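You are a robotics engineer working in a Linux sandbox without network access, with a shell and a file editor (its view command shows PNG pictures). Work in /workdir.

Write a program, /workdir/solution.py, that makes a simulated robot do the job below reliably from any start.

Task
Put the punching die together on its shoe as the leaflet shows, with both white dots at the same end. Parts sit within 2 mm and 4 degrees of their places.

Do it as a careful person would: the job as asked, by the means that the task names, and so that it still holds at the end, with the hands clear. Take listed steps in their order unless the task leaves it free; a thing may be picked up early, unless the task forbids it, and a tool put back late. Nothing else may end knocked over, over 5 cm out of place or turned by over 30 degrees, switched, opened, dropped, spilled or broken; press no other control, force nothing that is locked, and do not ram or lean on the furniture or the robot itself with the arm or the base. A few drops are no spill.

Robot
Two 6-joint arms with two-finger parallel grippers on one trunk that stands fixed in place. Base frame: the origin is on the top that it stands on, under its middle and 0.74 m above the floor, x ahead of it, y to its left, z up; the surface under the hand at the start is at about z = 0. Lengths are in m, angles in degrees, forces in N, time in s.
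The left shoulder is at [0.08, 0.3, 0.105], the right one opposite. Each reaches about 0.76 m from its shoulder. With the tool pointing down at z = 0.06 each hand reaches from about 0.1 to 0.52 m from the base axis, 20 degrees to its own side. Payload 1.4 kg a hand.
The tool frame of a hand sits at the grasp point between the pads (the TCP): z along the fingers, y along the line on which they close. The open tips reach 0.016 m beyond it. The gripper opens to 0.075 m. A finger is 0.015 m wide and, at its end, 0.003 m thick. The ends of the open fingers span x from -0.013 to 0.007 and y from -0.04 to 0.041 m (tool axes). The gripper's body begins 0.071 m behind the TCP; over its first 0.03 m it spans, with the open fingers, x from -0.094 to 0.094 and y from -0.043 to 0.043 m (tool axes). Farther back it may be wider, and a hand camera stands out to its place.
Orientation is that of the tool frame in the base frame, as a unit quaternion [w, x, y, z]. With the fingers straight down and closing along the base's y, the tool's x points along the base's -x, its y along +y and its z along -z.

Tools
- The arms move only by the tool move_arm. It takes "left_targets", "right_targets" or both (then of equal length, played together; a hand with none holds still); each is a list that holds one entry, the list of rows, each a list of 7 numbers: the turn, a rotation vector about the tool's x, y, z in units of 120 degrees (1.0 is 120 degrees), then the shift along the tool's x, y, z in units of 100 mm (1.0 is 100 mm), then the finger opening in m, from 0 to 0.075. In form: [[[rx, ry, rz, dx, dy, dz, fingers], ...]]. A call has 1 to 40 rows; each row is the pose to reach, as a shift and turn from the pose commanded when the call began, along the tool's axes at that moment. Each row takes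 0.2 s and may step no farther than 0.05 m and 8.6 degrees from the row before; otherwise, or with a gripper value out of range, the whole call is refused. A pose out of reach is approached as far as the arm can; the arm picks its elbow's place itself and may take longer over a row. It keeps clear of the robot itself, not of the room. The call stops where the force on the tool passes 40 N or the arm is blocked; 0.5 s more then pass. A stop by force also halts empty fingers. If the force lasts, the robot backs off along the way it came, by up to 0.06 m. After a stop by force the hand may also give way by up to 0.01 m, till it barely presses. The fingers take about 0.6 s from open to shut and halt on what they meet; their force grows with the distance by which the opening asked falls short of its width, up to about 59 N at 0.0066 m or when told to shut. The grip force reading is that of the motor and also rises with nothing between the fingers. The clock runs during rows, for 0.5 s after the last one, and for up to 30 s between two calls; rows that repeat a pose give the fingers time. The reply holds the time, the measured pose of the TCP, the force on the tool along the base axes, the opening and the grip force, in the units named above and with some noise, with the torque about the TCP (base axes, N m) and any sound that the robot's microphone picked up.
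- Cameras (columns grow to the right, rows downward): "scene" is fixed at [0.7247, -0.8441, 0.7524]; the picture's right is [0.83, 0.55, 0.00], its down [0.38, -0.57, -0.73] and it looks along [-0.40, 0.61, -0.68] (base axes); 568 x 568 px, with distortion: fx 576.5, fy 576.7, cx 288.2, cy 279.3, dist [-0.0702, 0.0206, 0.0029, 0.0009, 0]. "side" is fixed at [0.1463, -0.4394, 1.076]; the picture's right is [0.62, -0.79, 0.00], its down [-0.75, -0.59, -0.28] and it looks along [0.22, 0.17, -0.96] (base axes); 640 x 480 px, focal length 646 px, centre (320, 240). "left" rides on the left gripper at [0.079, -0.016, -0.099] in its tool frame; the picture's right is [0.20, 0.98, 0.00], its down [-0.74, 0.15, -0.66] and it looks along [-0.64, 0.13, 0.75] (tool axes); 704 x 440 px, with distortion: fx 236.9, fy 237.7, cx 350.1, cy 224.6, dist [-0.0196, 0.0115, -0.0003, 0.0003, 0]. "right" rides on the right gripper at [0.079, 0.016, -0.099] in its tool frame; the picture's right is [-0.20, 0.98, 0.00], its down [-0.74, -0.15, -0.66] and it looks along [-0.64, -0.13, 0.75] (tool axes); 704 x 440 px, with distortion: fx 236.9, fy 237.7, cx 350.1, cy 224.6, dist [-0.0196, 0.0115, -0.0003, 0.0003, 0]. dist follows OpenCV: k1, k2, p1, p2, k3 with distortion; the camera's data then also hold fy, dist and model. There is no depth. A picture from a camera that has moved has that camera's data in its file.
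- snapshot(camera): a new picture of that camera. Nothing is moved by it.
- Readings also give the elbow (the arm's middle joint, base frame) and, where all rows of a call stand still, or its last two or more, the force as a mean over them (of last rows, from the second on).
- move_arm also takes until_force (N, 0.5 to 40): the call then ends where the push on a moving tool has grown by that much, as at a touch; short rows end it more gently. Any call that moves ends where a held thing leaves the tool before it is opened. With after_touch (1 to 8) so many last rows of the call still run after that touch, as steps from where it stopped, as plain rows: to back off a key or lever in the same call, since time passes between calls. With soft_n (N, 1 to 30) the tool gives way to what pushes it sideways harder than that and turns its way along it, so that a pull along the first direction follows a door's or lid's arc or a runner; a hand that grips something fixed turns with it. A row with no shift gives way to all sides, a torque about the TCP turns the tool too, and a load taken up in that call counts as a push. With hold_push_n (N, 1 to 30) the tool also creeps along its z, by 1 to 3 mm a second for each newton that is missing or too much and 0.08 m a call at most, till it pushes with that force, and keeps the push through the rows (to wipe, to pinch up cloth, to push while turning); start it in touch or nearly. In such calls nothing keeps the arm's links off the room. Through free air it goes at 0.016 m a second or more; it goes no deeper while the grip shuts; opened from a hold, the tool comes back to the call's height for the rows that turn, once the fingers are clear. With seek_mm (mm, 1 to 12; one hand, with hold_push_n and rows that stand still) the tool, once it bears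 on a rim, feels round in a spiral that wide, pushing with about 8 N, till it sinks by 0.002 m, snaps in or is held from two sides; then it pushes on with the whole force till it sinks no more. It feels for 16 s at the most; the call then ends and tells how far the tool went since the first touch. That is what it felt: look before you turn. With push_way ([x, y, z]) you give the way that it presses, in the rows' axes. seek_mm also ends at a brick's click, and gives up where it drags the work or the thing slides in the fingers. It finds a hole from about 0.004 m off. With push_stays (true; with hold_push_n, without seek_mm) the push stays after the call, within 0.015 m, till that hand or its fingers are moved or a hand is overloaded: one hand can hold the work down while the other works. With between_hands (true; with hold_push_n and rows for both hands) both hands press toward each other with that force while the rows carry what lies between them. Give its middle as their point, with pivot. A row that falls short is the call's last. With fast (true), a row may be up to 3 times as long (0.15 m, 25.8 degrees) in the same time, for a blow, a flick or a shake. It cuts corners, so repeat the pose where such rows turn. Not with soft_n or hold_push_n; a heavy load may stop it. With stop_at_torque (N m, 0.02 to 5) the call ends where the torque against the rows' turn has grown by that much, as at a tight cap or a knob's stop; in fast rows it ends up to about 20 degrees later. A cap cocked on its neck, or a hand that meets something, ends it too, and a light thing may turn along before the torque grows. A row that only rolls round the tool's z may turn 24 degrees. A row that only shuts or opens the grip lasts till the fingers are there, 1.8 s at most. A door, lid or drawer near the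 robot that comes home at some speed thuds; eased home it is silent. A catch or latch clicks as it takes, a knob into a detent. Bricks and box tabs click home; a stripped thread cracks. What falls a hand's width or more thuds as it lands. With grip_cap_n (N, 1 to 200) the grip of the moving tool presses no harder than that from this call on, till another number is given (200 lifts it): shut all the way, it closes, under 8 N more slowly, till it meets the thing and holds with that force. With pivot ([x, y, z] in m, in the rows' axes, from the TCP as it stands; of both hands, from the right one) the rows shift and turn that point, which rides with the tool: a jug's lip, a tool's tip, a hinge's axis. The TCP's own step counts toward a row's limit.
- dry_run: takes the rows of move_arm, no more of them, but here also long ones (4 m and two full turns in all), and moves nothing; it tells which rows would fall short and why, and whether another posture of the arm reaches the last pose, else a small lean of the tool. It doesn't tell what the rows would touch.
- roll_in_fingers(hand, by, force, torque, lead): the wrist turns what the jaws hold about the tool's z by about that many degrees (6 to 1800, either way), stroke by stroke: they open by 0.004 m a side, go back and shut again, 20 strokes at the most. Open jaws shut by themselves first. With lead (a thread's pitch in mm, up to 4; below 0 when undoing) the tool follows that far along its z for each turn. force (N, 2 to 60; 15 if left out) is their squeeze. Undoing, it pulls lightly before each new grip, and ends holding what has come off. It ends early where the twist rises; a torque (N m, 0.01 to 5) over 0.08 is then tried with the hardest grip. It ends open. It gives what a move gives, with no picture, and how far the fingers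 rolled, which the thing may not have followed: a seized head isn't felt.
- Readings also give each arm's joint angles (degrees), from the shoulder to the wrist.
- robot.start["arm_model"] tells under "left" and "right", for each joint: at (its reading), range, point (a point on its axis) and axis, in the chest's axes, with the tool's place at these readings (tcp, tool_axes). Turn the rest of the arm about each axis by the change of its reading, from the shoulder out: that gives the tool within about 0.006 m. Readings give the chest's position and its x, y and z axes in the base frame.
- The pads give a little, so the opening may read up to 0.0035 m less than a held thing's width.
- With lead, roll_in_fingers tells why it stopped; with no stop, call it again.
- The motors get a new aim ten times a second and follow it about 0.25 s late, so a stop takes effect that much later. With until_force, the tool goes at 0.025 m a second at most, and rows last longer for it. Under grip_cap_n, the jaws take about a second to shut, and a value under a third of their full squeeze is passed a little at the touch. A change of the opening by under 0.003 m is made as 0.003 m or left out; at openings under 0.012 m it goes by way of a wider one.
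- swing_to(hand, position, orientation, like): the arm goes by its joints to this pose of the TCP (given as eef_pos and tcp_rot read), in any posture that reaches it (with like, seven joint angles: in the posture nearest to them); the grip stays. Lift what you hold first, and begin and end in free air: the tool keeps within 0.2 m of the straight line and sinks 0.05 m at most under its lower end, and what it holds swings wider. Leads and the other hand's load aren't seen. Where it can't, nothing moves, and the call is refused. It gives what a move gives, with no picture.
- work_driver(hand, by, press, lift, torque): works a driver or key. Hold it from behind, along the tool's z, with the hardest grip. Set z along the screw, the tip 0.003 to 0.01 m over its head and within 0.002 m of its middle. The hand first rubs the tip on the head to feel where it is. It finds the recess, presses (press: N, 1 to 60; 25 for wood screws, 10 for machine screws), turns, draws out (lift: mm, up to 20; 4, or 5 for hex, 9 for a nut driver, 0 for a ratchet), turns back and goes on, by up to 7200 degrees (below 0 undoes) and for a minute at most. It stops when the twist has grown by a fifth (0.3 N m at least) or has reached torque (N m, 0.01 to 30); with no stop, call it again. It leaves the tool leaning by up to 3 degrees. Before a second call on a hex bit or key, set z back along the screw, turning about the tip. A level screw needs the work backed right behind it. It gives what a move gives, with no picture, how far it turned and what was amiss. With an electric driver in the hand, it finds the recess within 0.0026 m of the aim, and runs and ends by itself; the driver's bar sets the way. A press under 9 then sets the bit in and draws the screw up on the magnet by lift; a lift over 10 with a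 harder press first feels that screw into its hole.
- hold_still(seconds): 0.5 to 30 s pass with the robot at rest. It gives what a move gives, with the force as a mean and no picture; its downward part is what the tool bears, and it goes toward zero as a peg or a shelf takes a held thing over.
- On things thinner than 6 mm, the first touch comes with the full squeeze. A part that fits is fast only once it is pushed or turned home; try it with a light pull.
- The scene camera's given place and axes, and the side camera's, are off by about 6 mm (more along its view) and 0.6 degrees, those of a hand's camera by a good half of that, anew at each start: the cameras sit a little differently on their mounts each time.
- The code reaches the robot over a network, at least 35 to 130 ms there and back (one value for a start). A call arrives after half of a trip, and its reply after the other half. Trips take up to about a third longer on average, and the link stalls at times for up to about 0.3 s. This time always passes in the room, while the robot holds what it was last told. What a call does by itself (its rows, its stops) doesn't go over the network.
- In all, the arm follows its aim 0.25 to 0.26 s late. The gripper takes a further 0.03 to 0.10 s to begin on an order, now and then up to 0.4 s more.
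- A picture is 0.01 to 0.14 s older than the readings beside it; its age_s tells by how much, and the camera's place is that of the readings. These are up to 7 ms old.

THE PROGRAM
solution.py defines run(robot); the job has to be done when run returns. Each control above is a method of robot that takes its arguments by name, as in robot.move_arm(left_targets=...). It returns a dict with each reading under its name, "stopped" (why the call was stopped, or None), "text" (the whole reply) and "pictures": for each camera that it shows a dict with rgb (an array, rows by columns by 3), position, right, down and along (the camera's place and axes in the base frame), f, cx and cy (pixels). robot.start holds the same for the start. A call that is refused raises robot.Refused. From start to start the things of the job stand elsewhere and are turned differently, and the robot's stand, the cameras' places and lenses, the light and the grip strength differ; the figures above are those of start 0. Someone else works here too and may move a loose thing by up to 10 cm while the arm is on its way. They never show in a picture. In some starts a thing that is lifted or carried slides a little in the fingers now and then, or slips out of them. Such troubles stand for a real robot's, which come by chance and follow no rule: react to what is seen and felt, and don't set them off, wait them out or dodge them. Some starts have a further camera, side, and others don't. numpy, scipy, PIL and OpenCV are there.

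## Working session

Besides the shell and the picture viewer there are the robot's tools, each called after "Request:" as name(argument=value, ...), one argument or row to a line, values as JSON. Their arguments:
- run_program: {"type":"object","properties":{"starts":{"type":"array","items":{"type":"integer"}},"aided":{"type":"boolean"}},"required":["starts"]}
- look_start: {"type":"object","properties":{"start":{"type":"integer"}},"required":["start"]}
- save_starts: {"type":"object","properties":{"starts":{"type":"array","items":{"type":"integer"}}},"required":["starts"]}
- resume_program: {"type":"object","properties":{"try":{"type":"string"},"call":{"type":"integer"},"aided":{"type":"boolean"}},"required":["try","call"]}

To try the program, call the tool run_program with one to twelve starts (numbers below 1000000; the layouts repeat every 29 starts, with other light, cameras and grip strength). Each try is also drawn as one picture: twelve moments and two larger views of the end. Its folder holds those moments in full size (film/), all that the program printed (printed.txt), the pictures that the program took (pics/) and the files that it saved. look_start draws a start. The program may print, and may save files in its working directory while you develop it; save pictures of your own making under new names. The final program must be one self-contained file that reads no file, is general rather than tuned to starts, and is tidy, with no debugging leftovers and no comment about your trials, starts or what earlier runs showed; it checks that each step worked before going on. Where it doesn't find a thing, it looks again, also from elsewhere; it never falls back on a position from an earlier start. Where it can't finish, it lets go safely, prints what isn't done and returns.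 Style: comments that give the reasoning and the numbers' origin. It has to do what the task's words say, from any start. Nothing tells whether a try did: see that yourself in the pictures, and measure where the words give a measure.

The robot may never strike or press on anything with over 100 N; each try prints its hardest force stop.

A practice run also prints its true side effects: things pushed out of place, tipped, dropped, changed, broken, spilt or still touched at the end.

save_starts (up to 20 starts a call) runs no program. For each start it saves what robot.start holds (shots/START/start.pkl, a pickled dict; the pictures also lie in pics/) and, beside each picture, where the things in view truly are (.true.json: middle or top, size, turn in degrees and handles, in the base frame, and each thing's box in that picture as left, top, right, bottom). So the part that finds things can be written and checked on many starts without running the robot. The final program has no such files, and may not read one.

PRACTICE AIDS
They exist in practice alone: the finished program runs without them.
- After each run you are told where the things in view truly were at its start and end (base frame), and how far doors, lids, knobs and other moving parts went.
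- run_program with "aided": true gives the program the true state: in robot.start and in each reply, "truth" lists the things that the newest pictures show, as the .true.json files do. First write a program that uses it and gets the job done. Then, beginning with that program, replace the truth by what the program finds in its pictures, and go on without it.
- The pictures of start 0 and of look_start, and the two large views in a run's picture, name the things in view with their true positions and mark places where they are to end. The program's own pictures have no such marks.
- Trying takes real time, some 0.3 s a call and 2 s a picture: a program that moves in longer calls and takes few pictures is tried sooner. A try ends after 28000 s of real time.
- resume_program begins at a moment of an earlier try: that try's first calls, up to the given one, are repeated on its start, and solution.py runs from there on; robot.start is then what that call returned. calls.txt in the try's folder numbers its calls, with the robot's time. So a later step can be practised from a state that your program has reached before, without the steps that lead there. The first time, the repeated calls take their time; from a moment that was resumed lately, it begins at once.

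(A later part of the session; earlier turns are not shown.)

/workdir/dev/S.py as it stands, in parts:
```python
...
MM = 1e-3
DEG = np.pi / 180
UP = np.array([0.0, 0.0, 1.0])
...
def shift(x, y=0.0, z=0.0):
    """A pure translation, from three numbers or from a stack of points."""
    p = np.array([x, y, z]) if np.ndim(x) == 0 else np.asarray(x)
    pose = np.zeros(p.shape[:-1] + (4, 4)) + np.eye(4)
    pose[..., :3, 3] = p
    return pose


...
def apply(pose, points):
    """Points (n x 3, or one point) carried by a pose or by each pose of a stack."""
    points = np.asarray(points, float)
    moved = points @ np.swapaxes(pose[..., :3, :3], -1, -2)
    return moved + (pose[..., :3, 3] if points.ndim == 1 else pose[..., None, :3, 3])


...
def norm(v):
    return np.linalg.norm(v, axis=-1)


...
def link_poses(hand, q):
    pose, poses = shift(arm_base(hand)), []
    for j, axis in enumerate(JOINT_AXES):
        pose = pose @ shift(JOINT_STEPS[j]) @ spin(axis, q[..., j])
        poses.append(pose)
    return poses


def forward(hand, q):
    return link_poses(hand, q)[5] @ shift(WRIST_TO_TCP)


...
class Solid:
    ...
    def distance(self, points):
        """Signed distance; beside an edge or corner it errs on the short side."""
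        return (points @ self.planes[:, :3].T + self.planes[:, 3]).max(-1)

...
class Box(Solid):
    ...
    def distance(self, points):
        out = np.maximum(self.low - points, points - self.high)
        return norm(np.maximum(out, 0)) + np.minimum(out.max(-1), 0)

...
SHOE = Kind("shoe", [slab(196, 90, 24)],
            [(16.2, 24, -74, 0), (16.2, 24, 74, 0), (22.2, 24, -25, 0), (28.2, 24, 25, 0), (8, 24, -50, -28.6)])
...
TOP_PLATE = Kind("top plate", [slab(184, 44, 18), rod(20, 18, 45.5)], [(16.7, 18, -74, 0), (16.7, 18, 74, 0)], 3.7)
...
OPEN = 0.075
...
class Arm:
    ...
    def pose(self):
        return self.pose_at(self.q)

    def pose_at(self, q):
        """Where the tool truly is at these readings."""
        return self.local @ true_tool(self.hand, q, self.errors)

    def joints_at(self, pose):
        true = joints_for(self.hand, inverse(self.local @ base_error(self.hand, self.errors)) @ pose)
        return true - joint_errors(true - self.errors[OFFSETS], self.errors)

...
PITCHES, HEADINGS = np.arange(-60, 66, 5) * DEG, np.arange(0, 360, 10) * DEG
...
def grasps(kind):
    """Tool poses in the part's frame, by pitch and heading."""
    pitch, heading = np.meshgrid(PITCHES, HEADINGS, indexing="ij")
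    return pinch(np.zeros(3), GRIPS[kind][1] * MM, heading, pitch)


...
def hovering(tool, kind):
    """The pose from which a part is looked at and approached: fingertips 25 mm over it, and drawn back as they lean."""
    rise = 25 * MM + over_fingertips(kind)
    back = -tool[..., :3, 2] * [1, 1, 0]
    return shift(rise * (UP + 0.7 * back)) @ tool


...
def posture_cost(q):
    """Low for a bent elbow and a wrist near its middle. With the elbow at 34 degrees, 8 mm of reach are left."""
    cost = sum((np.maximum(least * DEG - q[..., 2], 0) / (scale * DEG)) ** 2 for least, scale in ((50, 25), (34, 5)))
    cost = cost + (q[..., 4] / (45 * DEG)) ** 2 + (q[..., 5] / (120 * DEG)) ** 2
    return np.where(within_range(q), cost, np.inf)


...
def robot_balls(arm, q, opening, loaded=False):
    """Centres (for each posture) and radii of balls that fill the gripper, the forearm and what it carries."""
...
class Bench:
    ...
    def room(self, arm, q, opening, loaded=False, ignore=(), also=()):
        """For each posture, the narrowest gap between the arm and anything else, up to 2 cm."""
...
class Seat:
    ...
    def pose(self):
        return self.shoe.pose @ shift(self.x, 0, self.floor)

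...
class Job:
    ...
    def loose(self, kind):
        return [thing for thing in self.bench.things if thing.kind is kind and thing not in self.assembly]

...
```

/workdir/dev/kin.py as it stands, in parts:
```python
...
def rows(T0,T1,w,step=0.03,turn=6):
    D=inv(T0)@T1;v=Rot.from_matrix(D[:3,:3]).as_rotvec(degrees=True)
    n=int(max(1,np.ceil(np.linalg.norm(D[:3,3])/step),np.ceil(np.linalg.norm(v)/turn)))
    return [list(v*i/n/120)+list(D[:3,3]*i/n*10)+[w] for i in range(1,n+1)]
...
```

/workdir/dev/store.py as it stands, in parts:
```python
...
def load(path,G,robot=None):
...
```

```bash
cd /workdir/dev && cat > q9.py <<'E'
import sys,time
import S,store
from S import *
np.set_printoptions(precision=1,suppress=True,linewidth=250)
job=store.load('/workdir/runs/034_start422/cp329.pkl',vars(S))
for a in job.arms: a.dead_ends=[];print(a.hand,'base turn',a.errors[15:18]/DEG,'shift',a.errors[18:]/MM,'offs',a.errors[:6]/DEG)
seat=next(s for s in job.seats if not s.thing)
th=job.loose(seat.kind)[0];b=job.bench;p0=th.pose.copy()
print([ (t.kind.name,np.round(t.middle/MM)) for t in b.things if t.kind in (SHOE,TOP_PLATE)])
th.pose=shift(-3*MM,0,0)@p0
for arm in job.arms:
    tool=th.pose@grasps(th.kind);hov=hovering(tool,th.kind)
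    q=np.array([arm.joints_at(shift(5*MM*UP)@tool),arm.joints_at(hov)])
    ok=np.isfinite(posture_cost(q).max(0));rows=[]
    for i,j in zip(*np.nonzero(ok)):
        g=b.room(arm,q[:,i,j],.038)
        rows.append((g.min(),i,j,g.argmin()))
    for g,i,j,k in sorted(rows,reverse=True)[:8]:
        c,r=robot_balls(arm,q[k,i,j],.038)
        near=min(((t.distance(c)-r).min(),t.kind.name,(t.distance(c)-r).argmin()) for t in b.things+b.fixed)
        print(arm.hand,round(g/MM,1),'p',round(PITCHES[i]/DEG),'h',round(HEADINGS[j]/DEG),'stage',k,q[0,i,j]/DEG,q[1,i,j]/DEG,near[1],round(near[0]/MM,1),apply(inverse(arm.pose_at(q[k,i,j])),c[near[2]])/MM,c[near[2]]/MM)
E
python3 q9.py; ls ../runs/040_start451/pics | grep -v -E "left|right" | head
```

```text
right base turn [-0.1 -0.9 -0. ] shift [-2.7 -3.7 -0.5] offs [-0.7  0.1  0.   1.2 -3.6  0.6]
left base turn [ 0.  -0.8  0. ] shift [ 2.8  4.5 -3.5] offs [ 0.9  0.4 -0.6  3.9  1.6 -3.6]
[('shoe', array([279., 188.,  12.])), ('top plate', array([ 418., -189.,   23.]))]
right -11.5 p -45 h 320 stage 1 [ 69.   62.1  43.   54.8 -39.4 114.8] [ 67.3  60.8  39.1  61.7 -40.  112.5] small punch 3.0 [ -81.   33. -103.] [272.7 215.3 100. ]
right -12.7 p -40 h 320 stage 1 [ 69.9  64.9  34.3  62.8 -34.7 114.1] [ 68.3  65.1  27.4  70.8 -35.1 112.1] small punch 6.9 [-81.  33. -77.] [256.8 228.6  92.1]
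right -17.5 p 65 h 140 stage 0 [ 70.7  55.3  53.1  31.9 -55.6 -49. ] [ 68.5  53.5  49.6  40.4 -56.9 -52.5] shoe -11.7 [  86.   17. -107.] [230.4 185.5  22.9]
right -21.4 p 60 h 140 stage 0 [ 71.7  58.3  43.9  42.7 -51.2 -52.3] [ 69.6  57.2  39.2  51.1 -52.2 -55.4] shoe -3.2 [  86.   17. -107.] [231.7 184.4  35.6]
right -21.8 p 65 h 130 stage 0 [ 71.8  46.4  71.9  10.3 -47.9 -34.5] [ 69.7  42.4  72.   16.  -49.5 -36.9] large punch 7.0 [  5.5 -20.5  14.5] [146.7 304.5  44.5]
right -25.7 p 60 h 130 stage 0 [ 72.8  48.1  64.8  21.1 -44.3 -38.3] [ 70.8  44.5  64.5  26.8 -45.6 -40.5] arm's foot 5.3 [-21.  23.  -8.] [117.6 271.5  78.7]
right -26.3 p 65 h 120 stage 0 [ 73.5  41.1  83.1  -3.2 -38.6 -24.1] [ 71.6  36.   84.9   1.2 -40.2 -25.6] arm's foot 3.4 [-21.  23.  -8.] [115.8 271.9  78. ]
right -30.2 p 60 h 120 stage 0 [ 74.4  42.4  76.7   7.6 -35.8 -27.3] [ 72.6  37.6  78.   12.  -37.2 -28.8] arm's foot 1.3 [-21.  23.  -8.] [114.5 274.2  78.7]
left 1.5 p -45 h 40 stage 0 [ 24.1  11.6 134.2  75.5   8.9  -7.1] [ 25.2  10.6 127.3  83.5   8.1  -6.4] rack 2.9 [-89. -24. -55.] [232.5 344.2  31.9]
left 1.3 p -40 h 40 stage 1 [ 23.5   6.2 135.5  74.5   8.3  -8.5] [ 24.6   5.4 128.6  82.3   7.6  -7.7] arm's foot 11.4 [ 5.5 20.5 14.5] [126.6 313.4  77.6]
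left 0.2 p -50 h 50 stage 0 [ 32.1  15.5 134.8  75.7  11.2  -7.6] [ 33.4  14.  128.1  84.   10.2  -6.8] rack 0.2 [-89. -38. -55.] [231.2 350.4  22.3]
left 0.2 p -50 h 40 stage 0 [ 24.7  17.  132.9  76.6   9.4  -5.8] [ 25.7  15.7 126.1  84.8   8.5  -5.1] rack 0.2 [-89. -38. -55.] [240.  332.2  22.3]
left -0.1 p -35 h 40 stage 1 [ 22.7   0.7 136.8  73.6   7.7 -10. ] [ 23.8   0.1 130.   81.1   7.1  -9.1] arm's foot 10.0 [ 5.5 20.5 14.5] [125.3 312.3  77.1]
left -0.5 p -45 h 50 stage 1 [ 31.5  10.  136.1  74.8  10.6  -9.2] [ 32.8   8.9 129.3  82.9   9.7  -8.2] arm's foot 8.6 [ 5.5 20.5 14.5] [123.7 313.4  78.1]
left -1.0 p -50 h 30 stage 0 [ 17.3  18.2 131.2  77.3   7.4  -4. ] [ 18.2  17.  124.3  85.5   6.7  -3.4] rack 5.5 [-81. -11. -77.] [242.2 342.   42.5]
left -1.3 p -55 h 60 stage 1 [ 40.4  19.2 136.   75.6  13.4  -7.6] [ 42.   17.3 129.4  84.2  12.2  -6.7] arm's foot 6.4 [ 5.5 20.5 14.5] [121.3 314.1  78.8]
000_scene.json
000_scene.png
000_side.json
000_side.png
```

```bash
cd /workdir && cat dev/tprobe.py | head -40; sed -n 1,30p dev/hook.py | cut -c1-200; grep -n "def run" -A25 dev/hook.py | cut -c1-200; d=$(ls -d runs/02[789]_* | head -5); echo $d; head -c 900 runs/028*/printed.txt
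```

```text
import re
def dry(arm,qs):
    steps=untwist(inverse(forward(arm.hand,arm.aim))@forward(arm.hand,qs))
    rows=np.c_[steps[:,:3]/(120*DEG),steps[:,3:]/0.1,np.full(len(qs),OPEN)]
    return SPY.dry_run(**{arm.hand+'_targets':[rows.tolist()]})
def tprobe(job):
    import pickle
    for a in job.arms: a.follow([SURVEY[0]])
    res=[];rng=np.random.default_rng(0)
    def first(arm,q,lo,hi,n=32):
        a,b=np.array(q,float),np.array(q,float);a[2],b[2]=lo,hi
        s=a.copy();s[2]=112
        qs=np.vstack([np.linspace(arm.q/DEG,s,5)[1:],np.linspace(s,a,5)[1:],np.linspace(a,b,n)])
        try: text=dry(arm,qs*DEG)['text']
        except Exception as e: return None
        m=re.findall(r'row (\d+): ([^;)]*)',text)
        return (qs[int(m[0][0])-1],m[0][1],text) if m else None
    for i in range(110):
        arm=job.arms[i%2]
        q=[0,-25,0,rng.uniform(20,84),rng.uniform(-45,45)*(i%3>0),rng.uniform(-80,80)*(0.4 if i%4<2 else 1)]
        r=first(arm,q,120,170)
        if r: r=first(arm,q,r[0][2]-3,r[0][2]+0.1) or r;res.append((arm.hand,)+r)
    pickle.dump(res,open('probe.pkl','wb'))
import sys,os,time,json,traceback;sys.path.insert(0,'/workdir/dev')
import store
np.set_printoptions(precision=2,suppress=True,linewidth=200)
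class Spy:
    def __init__(s,r): s.r,s.n,s.start,s.Refused,s.last,s.truth=r,0,r.start,r.Refused,r.start,None
    def __getattr__(s,k):
        def f(**a):
            out=getattr(s.r,k)(**a);s.n+=1
            if 'truth' in out: s.truth=out['truth']
            if k=='snapshot' and 'SURVEY' not in SEEN: [SEEN.setdefault((t['name'],tuple(t['centre']),t['tilt']),1) for t in s.truth or []]
            if k!='snapshot': s.last=out
            if out.get('stopped'): say('STOPPED',out['stopped'][:150])
            [say('SHORT',v) for k2,v in out.items() if 'out of reach' in k2]
            [say('KEY',k2,v) for k2,v in out.items() if not k2.startswith(('left_','right_','chest')) and k2 not in ('stopped','text','time_s','pictures','truth','taken') and k!='dry_run' and 'joints 
            return out
        return f
def say(*a): print(SPY.n,*a,file=LOG,flush=True)
def fm(v,u=1,p=1): return '['+' '.join('%.*f'%(p,x/u) for x in np.ravel(v))+']'
STEERS=[]
SEEN={}
def show_truth():
    for t in SPY.truth or []:
        k=(t['name'],tuple(t['centre']),t['tilt'])
        if k not in SEEN:
            if SEEN.get('started'): say('   truth',t['name'],t['centre'],t['yaw'],'tilt',t['tilt'],t['foot_top_z'])
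            SEEN[k]=1
    if SPY.truth: SEEN['started']=1
def trace(what,*a):
    if what in('steer','down'):
        arm,pose,free=a;point=arm.in_hand[:3,3] if arm.held else PAD;e=apply(arm.pose,point)-apply(pose,point);h=unit(apply(pose,point)[:2]-arm_base(arm.hand)[:2])
67:def run(robot):
68-    global SPY,LOG,T0,CFG
69-    SPY=Spy(robot);LOG=open('trace.txt','w');T0=time.time();CFG=json.load(open('/workdir/dev/cfg.json'))
70-    try:
71-        if robot.start.get('time_s',1)>0:
72-            job=store.load(CFG['resume'],globals(),SPY);SPY.n=int(CFG['resume'][-7:-4])
73-            SEEN['SURVEY']=1;job.__dict__.setdefault('lost',[]);old=job.seats;job.seats=[Seat(job.shoe,*s) for s in STEPS]
74-            for s,o in zip(job.seats,old): s.thing=o.thing
75-            for a in job.arms: a.__dict__.setdefault('dead_ends',[])
76-            for t in job.bench.things: t.__dict__.setdefault('doubted',0);t.__dict__.setdefault('missed',[])
77-        else: job=Job(SPY)
78-        if CFG.get('test'): globals()[CFG['test']](job)
79-        else: job.work();job.leave()
80-    except KeyboardInterrupt: pass
81-    except Hopeless as e: print('Not done:',e);say('TROUBLE hopeless',e);job.leave()
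82-    except Exception: print(traceback.format_exc()[-400:]);say(traceback.format_exc())
83-    import pickle;pickle.dump(STEERS,open('steers.pkl','wb'))
84-    import resource;print('calls',SPY.n,'real',round(time.time()-T0),'MB',resource.getrusage(resource.RUSAGE_SELF).ru_maxrss//1024)
runs/027_start385 runs/028_start0 runs/029_start0
MM))
    ~~~~~~~~~~^^^^^^^^^^^^^^^^^^^^^^^^^^^^^^^^^^^^^^^^^^
  File "solution.py", line 526, in follow
    self.play(aims)
    ~~~~~~~~~^^^^^^
  File "solution.py", line 501, in play
    raise Trouble(reply["stopped"])
<run_path>.Trouble: stopped in row 5 (left hand): the force on the tool passed its limit at 40 N (the readings are from after the stop); the commanded pose is now the measured one

calls 53 real 12 MB 91
```

```bash
cd /workdir/dev && cat > q10.py <<'E'
import pickle,S,store
from S import *
np.set_printoptions(precision=1,suppress=True,linewidth=250)
job=store.load('/workdir/runs/034_start422/cp329.pkl',vars(S))
arms={a.hand:a for a in job.arms}
def gap(arm,q,nominal,opening=OPEN):
    c,r=robot_balls(arm,q,opening);c,r=c[:-6],r[:-6]
    if nominal: c=apply(forward(arm.hand,q)@inverse(arm.pose_at(q)),c)
    l=link_poses(arm.hand,q);a,s=l[1][:3,3],l[2][:3,3]-l[1][:3,3]
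    o=c-a;t=np.clip(o@s/(s@s),0,1);g=norm(o-t[:,None]*s)-r
    return round(g.min()/MM,1),int(g.argmin()-len(g)),round(t[g.argmin()],2)
R=pickle.load(open('/workdir/runs/029_start0/probe.pkl','rb'))
rows=[(gap(arms[h],q*DEG,1),h,q,w) for h,q,w,_ in R if 'body' in w and q[3]>55]
print(len(R),len(rows))
for g,h,q,w in sorted(rows,key=lambda r:r[0]): print(g,h[0],q[2:])
arm=arms['left']
for q in ([23.5,6.2,135.5,74.5,8.3,-8.5],[24.6,5.4,128.6,82.3,7.6,-7.7],[22.7,.7,136.8,73.6,7.7,-10],[23.8,.1,130,81.1,7.1,-9.1]):
    print(q,gap(arm,np.array(q)*DEG,0,.038),gap(arm,np.array(q)*DEG,1,.038))
E
python3 q10.py
```

```text
Traceback (most recent call last):
  File "/workdir/dev/q10.py", line 13, in <module>
    rows=[(gap(arms[h],q*DEG,1),h,q,w) for h,q,w,_ in R if 'body' in w and q[3]>55]
                                           ^^^^^^^
ValueError: not enough values to unpack (expected 4, got 3)
```

```bash
cd /workdir/dev && sed -i 's/for h,q,w,_ in R/for h,q,w in R/' q10.py && python3 q10.py
```

```text
Traceback (most recent call last):
  File "/workdir/dev/q10.py", line 13, in <module>
    rows=[(gap(arms[h],q*DEG,1),h,q,w) for h,q,w in R if 'body' in w and q[3]>55]
                                                                         ^^^^^^^
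ValueError: The truth value of an array with more than one element is ambiguous. Use a.any() or a.all()
```

```bash
cd /workdir/dev && python3 -c "
import pickle;R=pickle.load(open('/workdir/runs/029_start0/probe.pkl','rb'));print(len(R),R[:3])"; sed -n 24,40p tprobe.py; head -30 t385.py
```

```text
30 [('q3', array([[-5.75422016e-02, -2.06194668e+01,  1.10246304e+02,
         7.19633718e+01,  9.69483281e-03, -1.03908020e-01],
       [-4.93218871e-02, -2.12452573e+01,  1.10496832e+02,
         6.38257472e+01,  8.30985670e-03, -8.90640174e-02],
       [-4.11015726e-02, -2.18710477e+01,  1.10747360e+02,
         5.56881227e+01,  6.92488058e-03, -7.42200145e-02],
       [-3.28812581e-02, -2.24968382e+01,  1.10997888e+02,
         4.75504982e+01,  5.53990446e-03, -5.93760116e-02],
       [-2.46609436e-02, -2.31226286e+01,  1.11248416e+02,
         3.94128736e+01,  4.15492835e-03, -4.45320087e-02],
       [-1.64406290e-02, -2.37484191e+01,  1.11498944e+02,
         3.12752491e+01,  2.76995223e-03, -2.96880058e-02],
       [-8.22031452e-03, -2.43742095e+01,  1.11749472e+02,
         2.31376245e+01,  1.38497612e-03, -1.48440029e-02],
       [ 0.00000000e+00, -2.50000000e+01,  1.12000000e+02,
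         1.50000000e+01,  0.00000000e+00,  0.00000000e+00],
       [ 0.00000000e+00, -2.50000000e+01,  1.12000000e+02,
         1.50000000e+01,  0.00000000e+00,  0.00000000e+00],
       [ 0.00000000e+00, -2.50000000e+01,  1.14000000e+02,
         1.50000000e+01,  0.00000000e+00,  0.00000000e+00],
       [ 0.00000000e+00, -2.50000000e+01,  1.16000000e+02,
         1.50000000e+01,  0.00000000e+00,  0.00000000e+00],
       [ 0.00000000e+00, -2.50000000e+01,  1.18000000e+02,
         1.50000000e+01,  0.00000000e+00,  0.00000000e+00],
       [ 0.00000000e+00, -2.50000000e+01,  1.20000000e+02,
         1.50000000e+01,  0.00000000e+00,  0.00000000e+00],
       [ 0.00000000e+00, -2.50000000e+01,  1.22000000e+02,
         1.50000000e+01,  0.00000000e+00,  0.00000000e+00],
       [ 0.00000000e+00, -2.50000000e+01,  1.24000000e+02,
         1.50000000e+01,  0.00000000e+00,  0.00000000e+00],
       [ 0.00000000e+00, -2.50000000e+01,  1.26000000e+02,
         1.50000000e+01,  0.00000000e+00,  0.00000000e+00],
       [ 0.00000000e+00, -2.50000000e+01,  1.28000000e+02,
         1.50000000e+01,  0.00000000e+00,  0.00000000e+00],
       [ 0.00000000e+00, -2.50000000e+01,  1.30000000e+02,
         1.50000000e+01,  0.00000000e+00,  0.00000000e+00],
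       [ 0.00000000e+00, -2.50000000e+01,  1.32000000e+02,
         1.50000000e+01,  0.00000000e+00,  0.00000000e+00],
       [ 0.00000000e+00, -2.50000000e+01,  1.34000000e+02,
         1.50000000e+01,  0.00000000e+00,  0.00000000e+00],
       [ 0.00000000e+00, -2.50000000e+01,  1.36000000e+02,
         1.50000000e+01,  0.00000000e+00,  0.00000000e+00],
       [ 0.00000000e+00, -2.50000000e+01,  1.38000000e+02,
         1.50000000e+01,  0.00000000e+00,  0.00000000e+00],
       [ 0.00000000e+00, -2.50000000e+01,  1.40000000e+02,
         1.50000000e+01,  0.00000000e+00,  0.00000000e+00],
       [ 0.00000000e+00, -2.50000000e+01,  1.42000000e+02,
         1.50000000e+01,  0.00000000e+00,  0.00000000e+00],
       [ 0.00000000e+00, -2.50000000e+01,  1.44000000e+02,
         1.50000000e+01,  0.00000000e+00,  0.00000000e+00],
       [ 0.00000000e+00, -2.50000000e+01,  1.46000000e+02,
         1.50000000e+01,  0.00000000e+00,  0.00000000e+00],
       [ 0.00000000e+00, -2.50000000e+01,  1.48000000e+02,
         1.50000000e+01,  0.00000000e+00,  0.00000000e+00],
       [ 0.00000000e+00, -2.50000000e+01,  1.50000000e+02,
         1.50000000e+01,  0.00000000e+00,  0.00000000e+00],
       [ 0.00000000e+00, -2.50000000e+01,  1.52000000e+02,
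         1.50000000e+01,  0.00000000e+00,  0.00000000e+00],
       [ 0.00000000e+00, -2.50000000e+01,  1.54000000e+02,
         1.50000000e+01,  0.00000000e+00,  0.00000000e+00],
       [ 0.00000000e+00, -2.50000000e+01,  1.56000000e+02,
         1.50000000e+01,  0.00000000e+00,  0.00000000e+00],
       [ 0.00000000e+00, -2.50000000e+01,  1.58000000e+02,
         1.50000000e+01,  0.00000000e+00,  0.00000000e+00],
       [ 0.00000000e+00, -2.50000000e+01,  1.60000000e+02,
         1.50000000e+01,  0.00000000e+00,  0.00000000e+00],
       [ 0.00000000e+00, -2.50000000e+01,  1.62000000e+02,
         1.50000000e+01,  0.00000000e+00,  0.00000000e+00],
       [ 0.00000000e+00, -2.50000000e+01,  1.64000000e+02,
         1.50000000e+01,  0.00000000e+00,  0.00000000e+00],
       [ 0.00000000e+00, -2.50000000e+01,  1.66000000e+02,
         1.50000000e+01,  0.00000000e+00,  0.00000000e+00],
       [ 0.00000000e+00, -2.50000000e+01,  1.68000000e+02,
         1.50000000e+01,  0.00000000e+00,  0.00000000e+00],
       [ 0.00000000e+00, -2.50000000e+01,  1.70000000e+02,
         1.50000000e+01,  0.00000000e+00,  0.00000000e+00]]), "right hand would fall short: row 36, 37, 38 (row 36: the arm would meet the robot's body; short by 0.009 m and 1.0 degrees; another posture of the arm reaches the last pose)"), ('q3', array([[-5.75422016e-02, -2.06194668e+01,  1.10246304e+02,
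         7.19633718e+01,  9.69483281e-03,  7.39609198e+00],
       [-4.93218871e-02, -2.12452573e+01,  1.10496832e+02,
         6.38257472e+01,  8.30985670e-03,  1.49109360e+01],
       [-4.11015726e-02, -2.18710477e+01,  1.10747360e+02,
         5.56881227e+01,  6.92488058e-03,  2.24257800e+01],
       [-3.28812581e-02, -2.24968382e+01,  1.10997888e+02,
         4.75504982e+01,  5.53990446e-03,  2.99406240e+01],
       [-2.46609436e-02, -2.31226286e+01,  1.11248416e+02,
         3.94128736e+01,  4.15492835e-03,  3.74554680e+01],
       [-1.64406290e-02, -2.37484191e+01,  1.11498944e+02,
         3.12752491e+01,  2.76995223e-03,  4.49703120e+01],
       [-8.22031452e-03, -2.43742095e+01,  1.11749472e+02,
         2.31376245e+01,  1.38497612e-03,  5.24851560e+01],
       [ 0.00000000e+00, -2.50000000e+01,  1.12000000e+02,
         1.50000000e+01,  0.00000000e+00,  6.00000000e+01],
       [ 0.00000000e+00, -2.50000000e+01,  1.12000000e+02,
         1.50000000e+01,  0.00000000e+00,  6.00000000e+01],
       [ 0.00000000e+00, -2.50000000e+01,  1.14000000e+02,
         1.50000000e+01,  0.00000000e+00,  6.00000000e+01],
       [ 0.00000000e+00, -2.50000000e+01,  1.16000000e+02,
         1.50000000e+01,  0.00000000e+00,  6.00000000e+01],
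       [ 0.00000000e+00, -2.50000000e+01,  1.18000000e+02,
         1.50000000e+01,  0.00000000e+00,  6.00000000e+01],
       [ 0.00000000e+00, -2.50000000e+01,  1.20000000e+02,
         1.50000000e+01,  0.00000000e+00,  6.00000000e+01],
       [ 0.00000000e+00, -2.50000000e+01,  1.22000000e+02,
         1.50000000e+01,  0.00000000e+00,  6.00000000e+01],
       [ 0.00000000e+00, -2.50000000e+01,  1.24000000e+02,
         1.50000000e+01,  0.00000000e+00,  6.00000000e+01],
       [ 0.00000000e+00, -2.50000000e+01,  1.26000000e+02,
         1.50000000e+01,  0.00000000e+00,  6.00000000e+01],
       [ 0.00000000e+00, -2.50000000e+01,  1.28000000e+02,
         1.50000000e+01,  0.00000000e+00,  6.00000000e+01],
       [ 0.00000000e+00, -2.50000000e+01,  1.30000000e+02,
         1.50000000e+01,  0.00000000e+00,  6.00000000e+01],
       [ 0.00000000e+00, -2.50000000e+01,  1.32000000e+02,
         1.50000000e+01,  0.00000000e+00,  6.00000000e+01],
       [ 0.00000000e+00, -2.50000000e+01,  1.34000000e+02,
         1.50000000e+01,  0.00000000e+00,  6.00000000e+01],
       [ 0.00000000e+00, -2.50000000e+01,  1.36000000e+02,
         1.50000000e+01,  0.00000000e+00,  6.00000000e+01],
       [ 0.00000000e+00, -2.50000000e+01,  1.38000000e+02,
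         1.50000000e+01,  0.00000000e+00,  6.00000000e+01],
       [ 0.00000000e+00, -2.50000000e+01,  1.40000000e+02,
         1.50000000e+01,  0.00000000e+00,  6.00000000e+01],
       [ 0.00000000e+00, -2.50000000e+01,  1.42000000e+02,
         1.50000000e+01,  0.00000000e+00,  6.00000000e+01],
       [ 0.00000000e+00, -2.50000000e+01,  1.44000000e+02,
         1.50000000e+01,  0.00000000e+00,  6.00000000e+01],
       [ 0.00000000e+00, -2.50000000e+01,  1.46000000e+02,
         1.50000000e+01,  0.00000000e+00,  6.00000000e+01],
       [ 0.00000000e+00, -2.50000000e+01,  1.48000000e+02,
         1.50000000e+01,  0.00000000e+00,  6.00000000e+01],
       [ 0.00000000e+00, -2.50000000e+01,  1.50000000e+02,
         1.50000000e+01,  0.00000000e+00,  6.00000000e+01],
       [ 0.00000000e+00, -2.50000000e+01,  1.52000000e+02,
         1.50000000e+01,  0.00000000e+00,  6.00000000e+01],
       [ 0.00000000e+00, -2.50000000e+01,  1.54000000e+02,
         1.50000000e+01,  0.00000000e+00,  6.00000000e+01],
       [ 0.00000000e+00, -2.50000000e+01,  1.56000000e+02,
         1.50000000e+01,  0.00000000e+00,  6.00000000e+01],
       [ 0.00000000e+00, -2.50000000e+01,  1.58000000e+02,
         1.50000000e+01,  0.00000000e+00,  6.00000000e+01],
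       [ 0.00000000e+00, -2.50000000e+01,  1.60000000e+02,
         1.50000000e+01,  0.00000000e+00,  6.00000000e+01],
       [ 0.00000000e+00, -2.50000000e+01,  1.62000000e+02,
         1.50000000e+01,  0.00000000e+00,  6.00000000e+01],
       [ 0.00000000e+00, -2.50000000e+01,  1.64000000e+02,
         1.50000000e+01,  0.00000000e+00,  6.00000000e+01],
       [ 0.00000000e+00, -2.50000000e+01,  1.66000000e+02,
         1.50000000e+01,  0.00000000e+00,  6.00000000e+01],
       [ 0.00000000e+00, -2.50000000e+01,  1.68000000e+02,
         1.50000000e+01,  0.00000000e+00,  6.00000000e+01],
       [ 0.00000000e+00, -2.50000000e+01,  1.70000000e+02,
         1.50000000e+01,  0.00000000e+00,  6.00000000e+01]]), 'every row is in reach'), ('q3', array([[-5.75422016e-02, -2.06194668e+01,  1.10246304e+02,
         7.19633718e+01,  9.69483281e-03, -1.26039080e+01],
       [-4.93218871e-02, -2.12452573e+01,  1.10496832e+02,
         6.38257472e+01,  8.30985670e-03, -2.50890640e+01],
       [-4.11015726e-02, -2.18710477e+01,  1.10747360e+02,
         5.56881227e+01,  6.92488058e-03, -3.75742200e+01],
       [-3.28812581e-02, -2.24968382e+01,  1.10997888e+02,
         4.75504982e+01,  5.53990446e-03, -5.00593760e+01],
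       [-2.46609436e-02, -2.31226286e+01,  1.11248416e+02,
         3.94128736e+01,  4.15492835e-03, -6.25445320e+01],
       [-1.64406290e-02, -2.37484191e+01,  1.11498944e+02,
         3.12752491e+01,  2.76995223e-03, -7.50296880e+01],
       [-8.22031452e-03, -2.43742095e+01,  1.11749472e+02,
         2.31376245e+01,  1.38497612e-03, -8.75148440e+01],
       [ 0.00000000e+00, -2.50000000e+01,  1.12000000e+02,
         1.50000000e+01,  0.00000000e+00, -1.00000000e+02],
       [ 0.00000000e+00, -2.50000000e+01,  1.12000000e+02,
         1.50000000e+01,  0.00000000e+00, -1.00000000e+02],
       [ 0.00000000e+00, -2.50000000e+01,  1.14000000e+02,
         1.50000000e+01,  0.00000000e+00, -1.00000000e+02],
       [ 0.00000000e+00, -2.50000000e+01,  1.16000000e+02,
         1.50000000e+01,  0.00000000e+00, -1.00000000e+02],
       [ 0.00000000e+00, -2.50000000e+01,  1.18000000e+02,
         1.50000000e+01,  0.00000000e+00, -1.00000000e+02],
       [ 0.00000000e+00, -2.50000000e+01,  1.20000000e+02,
         1.50000000e+01,  0.00000000e+00, -1.00000000e+02],
       [ 0.00000000e+00, -2.50000000e+01,  1.22000000e+02,
         1.50000000e+01,  0.00000000e+00, -1.00000000e+02],
       [ 0.00000000e+00, -2.50000000e+01,  1.24000000e+02,
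         1.50000000e+01,  0.00000000e+00, -1.00000000e+02],
       [ 0.00000000e+00, -2.50000000e+01,  1.26000000e+02,
         1.50000000e+01,  0.00000000e+00, -1.00000000e+02],
       [ 0.00000000e+00, -2.50000000e+01,  1.28000000e+02,
         1.50000000e+01,  0.00000000e+00, -1.00000000e+02],
       [ 0.00000000e+00, -2.50000000e+01,  1.30000000e+02,
         1.50000000e+01,  0.00000000e+00, -1.00000000e+02],
       [ 0.00000000e+00, -2.50000000e+01,  1.32000000e+02,
         1.50000000e+01,  0.00000000e+00, -1.00000000e+02],
       [ 0.00000000e+00, -2.50000000e+01,  1.34000000e+02,
         1.50000000e+01,  0.00000000e+00, -1.00000000e+02],
       [ 0.00000000e+00, -2.50000000e+01,  1.36000000e+02,
         1.50000000e+01,  0.00000000e+00, -1.00000000e+02],
       [ 0.00000000e+00, -2.50000000e+01,  1.38000000e+02,
         1.50000000e+01,  0.00000000e+00, -1.00000000e+02],
       [ 0.00000000e+00, -2.50000000e+01,  1.40000000e+02,
         1.50000000e+01,  0.00000000e+00, -1.00000000e+02],
       [ 0.00000000e+00, -2.50000000e+01,  1.42000000e+02,
         1.50000000e+01,  0.00000000e+00, -1.00000000e+02],
       [ 0.00000000e+00, -2.50000000e+01,  1.44000000e+02,
         1.50000000e+01,  0.00000000e+00, -1.00000000e+02],
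       [ 0.00000000e+00, -2.50000000e+01,  1.46000000e+02,
         1.50000000e+01,  0.00000000e+00, -1.00000000e+02],
       [ 0.00000000e+00, -2.50000000e+01,  1.48000000e+02,
         1.50000000e+01,  0.00000000e+00, -1.00000000e+02],
       [ 0.00000000e+00, -2.50000000e+01,  1.50000000e+02,
         1.50000000e+01,  0.00000000e+00, -1.00000000e+02],
       [ 0.00000000e+00, -2.50000000e+01,  1.52000000e+02,
         1.50000000e+01,  0.00000000e+00, -1.00000000e+02],
       [ 0.00000000e+00, -2.50000000e+01,  1.54000000e+02,
         1.50000000e+01,  0.00000000e+00, -1.00000000e+02],
       [ 0.00000000e+00, -2.50000000e+01,  1.56000000e+02,
         1.50000000e+01,  0.00000000e+00, -1.00000000e+02],
       [ 0.00000000e+00, -2.50000000e+01,  1.58000000e+02,
         1.50000000e+01,  0.00000000e+00, -1.00000000e+02],
       [ 0.00000000e+00, -2.50000000e+01,  1.60000000e+02,
         1.50000000e+01,  0.00000000e+00, -1.00000000e+02],
       [ 0.00000000e+00, -2.50000000e+01,  1.62000000e+02,
         1.50000000e+01,  0.00000000e+00, -1.00000000e+02],
       [ 0.00000000e+00, -2.50000000e+01,  1.64000000e+02,
         1.50000000e+01,  0.00000000e+00, -1.00000000e+02],
       [ 0.00000000e+00, -2.50000000e+01,  1.66000000e+02,
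         1.50000000e+01,  0.00000000e+00, -1.00000000e+02],
       [ 0.00000000e+00, -2.50000000e+01,  1.68000000e+02,
         1.50000000e+01,  0.00000000e+00, -1.00000000e+02],
       [ 0.00000000e+00, -2.50000000e+01,  1.70000000e+02,
         1.50000000e+01,  0.00000000e+00, -1.00000000e+02]]), 'every row is in reach')]
def t385(job):
    inner=SPY.r.move_arm
    class R:
        def __getattr__(s,k): return getattr(real,k)
        def move_arm(s,**a):
            out=real.move_arm(**a)
            rows=[v for k,v in a.items() if k.endswith('targets')][0][0]
            say('MOVE',len(rows),'rows; keys',[k for k in out if not k.startswith(('left_','right_'))],'| stopped',out['stopped'],'|',' // '.join(l for l in out['text'].split('\n') if not l.startswith(('left_','right_','chest')))[:700])
            if SPY.n>=205: raise KeyboardInterrupt
            return out
    real=SPY.r;SPY.r=R()
    job.work()
```

```bash
cd /workdir; ls runs/03[0]*/probe.pkl; cd dev; sed -i "s#/workdir/runs/029_start0/probe.pkl#'+__import__('glob').glob('/workdir/runs/030*/probe.pkl')[0]+'#; s/for h,q,w in R/for h,q,w,_ in R/" q10.py; python3 q10.py 2>&1 | cut -c1-120 | head -50
```

```text
runs/030_start0/probe.pkl
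103 60
(np.float64(30.1), -1, np.float64(0.34)) r [131.7  76.4   1.  -10. ]
(np.float64(30.6), -1, np.float64(0.42)) l [129.5  82.8   0.    9.6]
(np.float64(31.7), -1, np.float64(0.41)) l [131.2  82.3   0.   16.2]
(np.float64(32.6), -1, np.float64(0.29)) r [133.9  71.8   5.4 -13.5]
(np.float64(33.5), -1, np.float64(0.34)) l [133.9  77.    0.   19.7]
(np.float64(33.5), -1, np.float64(0.43)) r [129.2  83.6   0.   -0.9]
(np.float64(35.7), -1, np.float64(0.27)) l [129.7  81.3  38.3  39.7]
(np.float64(35.8), -2, np.float64(0.15)) r [148.5  63.1 -16.4  13.5]
(np.float64(35.8), -1, np.float64(0.23)) r [138.   68.2  -5.5   5.7]
(np.float64(35.9), -1, np.float64(0.31)) r [135.8  75.1   0.  -23. ]
(np.float64(38.6), -2, np.float64(0.02)) r [150.5  57.    9.2  29.6]
(np.float64(39.2), -1, np.float64(0.29)) l [136.5  72.7  -7.6  21.1]
(np.float64(39.9), -1, np.float64(0.14)) l [136.5  63.2 -12.3 -10.9]
(np.float64(40.5), -1, np.float64(0.2)) r [134.5  76.3  28.1  26.9]
(np.float64(41.3), -45, np.float64(0.0)) l [142.   71.7  -1.   78.2]
(np.float64(41.3), -1, np.float64(0.19)) l [134.3  65.5   6.2  20.9]
(np.float64(41.4), -2, np.float64(0.0)) r [149.5  65.3  26.   47.9]
(np.float64(41.7), -2, np.float64(0.23)) l [142.3  72.6   0.  -17.1]
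(np.float64(41.9), -2, np.float64(0.19)) l [143.8  73.4 -10.6 -27.9]
(np.float64(42.2), -1, np.float64(0.11)) r [135.5  58.  -14.6 -17.3]
(np.float64(42.3), -1, np.float64(0.02)) l [139.4  56.  -21.7 -16.5]
(np.float64(42.8), -1, np.float64(0.14)) l [132.7  66.5 -37.1 -16.8]
(np.float64(43.1), -77, np.float64(0.0)) r [136.6  79.4   0.  -77.6]
(np.float64(43.1), -1, np.float64(0.11)) l [135.5  57.1   0.   11. ]
(np.float64(43.4), -78, np.float64(0.0)) r [136.   76.8   0.  -60.1]
(np.float64(43.6), -1, np.float64(0.42)) l [138.7  79.7 -34.7  14.7]
(np.float64(43.9), -1, np.float64(0.1)) r [135.1  58.8  20.7   7. ]
(np.float64(44.0), -1, np.float64(0.19)) r [135.   64.6   0.  -20.8]
(np.float64(44.2), -1, np.float64(0.11)) r [135.3  56.5   0.   -7. ]
(np.float64(44.4), -77, np.float64(0.0)) l [136.2  79.8   0.  -79.6]
(np.float64(44.4), -46, np.float64(0.04)) r [139.4  80.4 -33.6  23.3]
(np.float64(44.4), -1, np.float64(0.11)) l [135.2  57.    0.    4.2]
(np.float64(44.7), -49, np.float64(0.0)) r [134.8  78.5  -2.1  58.2]
(np.float64(45.2), -53, np.float64(0.0)) l [132.8  79.8   0.   51.8]
(np.float64(45.6), -46, np.float64(0.0)) r [141.7  68.5   1.1  68.7]
(np.float64(46.0), -92, np.float64(0.0)) l [130.1  83.7   0.  -20.3]
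(np.float64(46.3), -82, np.float64(0.0)) r [134.6  77.4   7.5 -29.4]
(np.float64(46.6), -57, np.float64(0.0)) r [131.4  80.7  -3.6  41.2]
(np.float64(46.6), -53, np.float64(0.0)) r [137.   75.9   0.   26.4]
(np.float64(46.6), -1, np.float64(0.0)) l [141.6  75.3  43.3  73.2]
(np.float64(47.0), -57, np.float64(0.0)) r [132.7  81.4 -11.8   8.4]
(np.float64(47.1), -92, np.float64(0.0)) r [129.6  82.6   0.  -28.9]
(np.float64(47.1), -75, np.float64(0.0)) l [144.2  66.2   2.3 -30.4]
(np.float64(47.4), -75, np.float64(0.0)) l [141.1  71.  -24.2 -71.7]
(np.float64(47.5), -14, np.float64(0.0)) r [156.   61.9  37.2 -69.6]
(np.float64(47.6), -75, np.float64(0.0)) r [141.   67.6   0.  -57.8]
(np.float64(47.6), -49, np.float64(0.0)) r [137.   74.   -6.8  30.7]
(np.float64(47.8), -1, np.float64(0.12)) l [143.5  61.8   0.   32.4]
(np.float64(48.3), -1, np.float64(0.12)) r [140.6  60.8   0.  -29.4]
```

```bash
cd /workdir/dev; python3 q10.py 2>&1 | sed 's/np.float64//g' | cut -c1-120 | tail -15
```

```text
((49.3), -46, (0.0)) l [144.2  64.9 -18.5  42.8]
((49.6), -46, (0.0)) r [143.6  74.9 -42.   14.7]
((49.9), -74, (0.0)) r [147.4  71.3  38.1 -37.4]
((51.6), -1, (0.2)) l [144.9  56.6 -44.4  17.4]
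((51.8), -75, (0.0)) r [143.1  64.1 -10.  -58.4]
((52.0), -75, (0.0)) l [145.   69.   37.4 -23.8]
((52.5), -75, (0.0)) l [146.5  62.9  19.3 -21.3]
((52.5), -75, (0.0)) l [145.7  60.6   0.  -53.8]
((53.6), -46, (0.0)) l [144.9  65.   28.9  77.1]
((54.5), -46, (0.0)) r [147.9  59.4 -10.5  31.8]
((55.1), -30, (0.0)) l [155.1  58.   31.3 -56.7]
[23.5, 6.2, 135.5, 74.5, 8.3, -8.5] ((54.4), -1, (0.36)) ((45.7), -1, (0.32))
[24.6, 5.4, 128.6, 82.3, 7.6, -7.7] ((54.3), -95, (0.0)) ((53.7), -1, (0.43))
[22.7, 0.7, 136.8, 73.6, 7.7, -10] ((54.7), -1, (0.34)) ((46.0), -1, (0.3))
[23.8, 0.1, 130, 81.1, 7.1, -9.1] ((53.0), -92, (0.0)) ((53.7), -1, (0.41))
```

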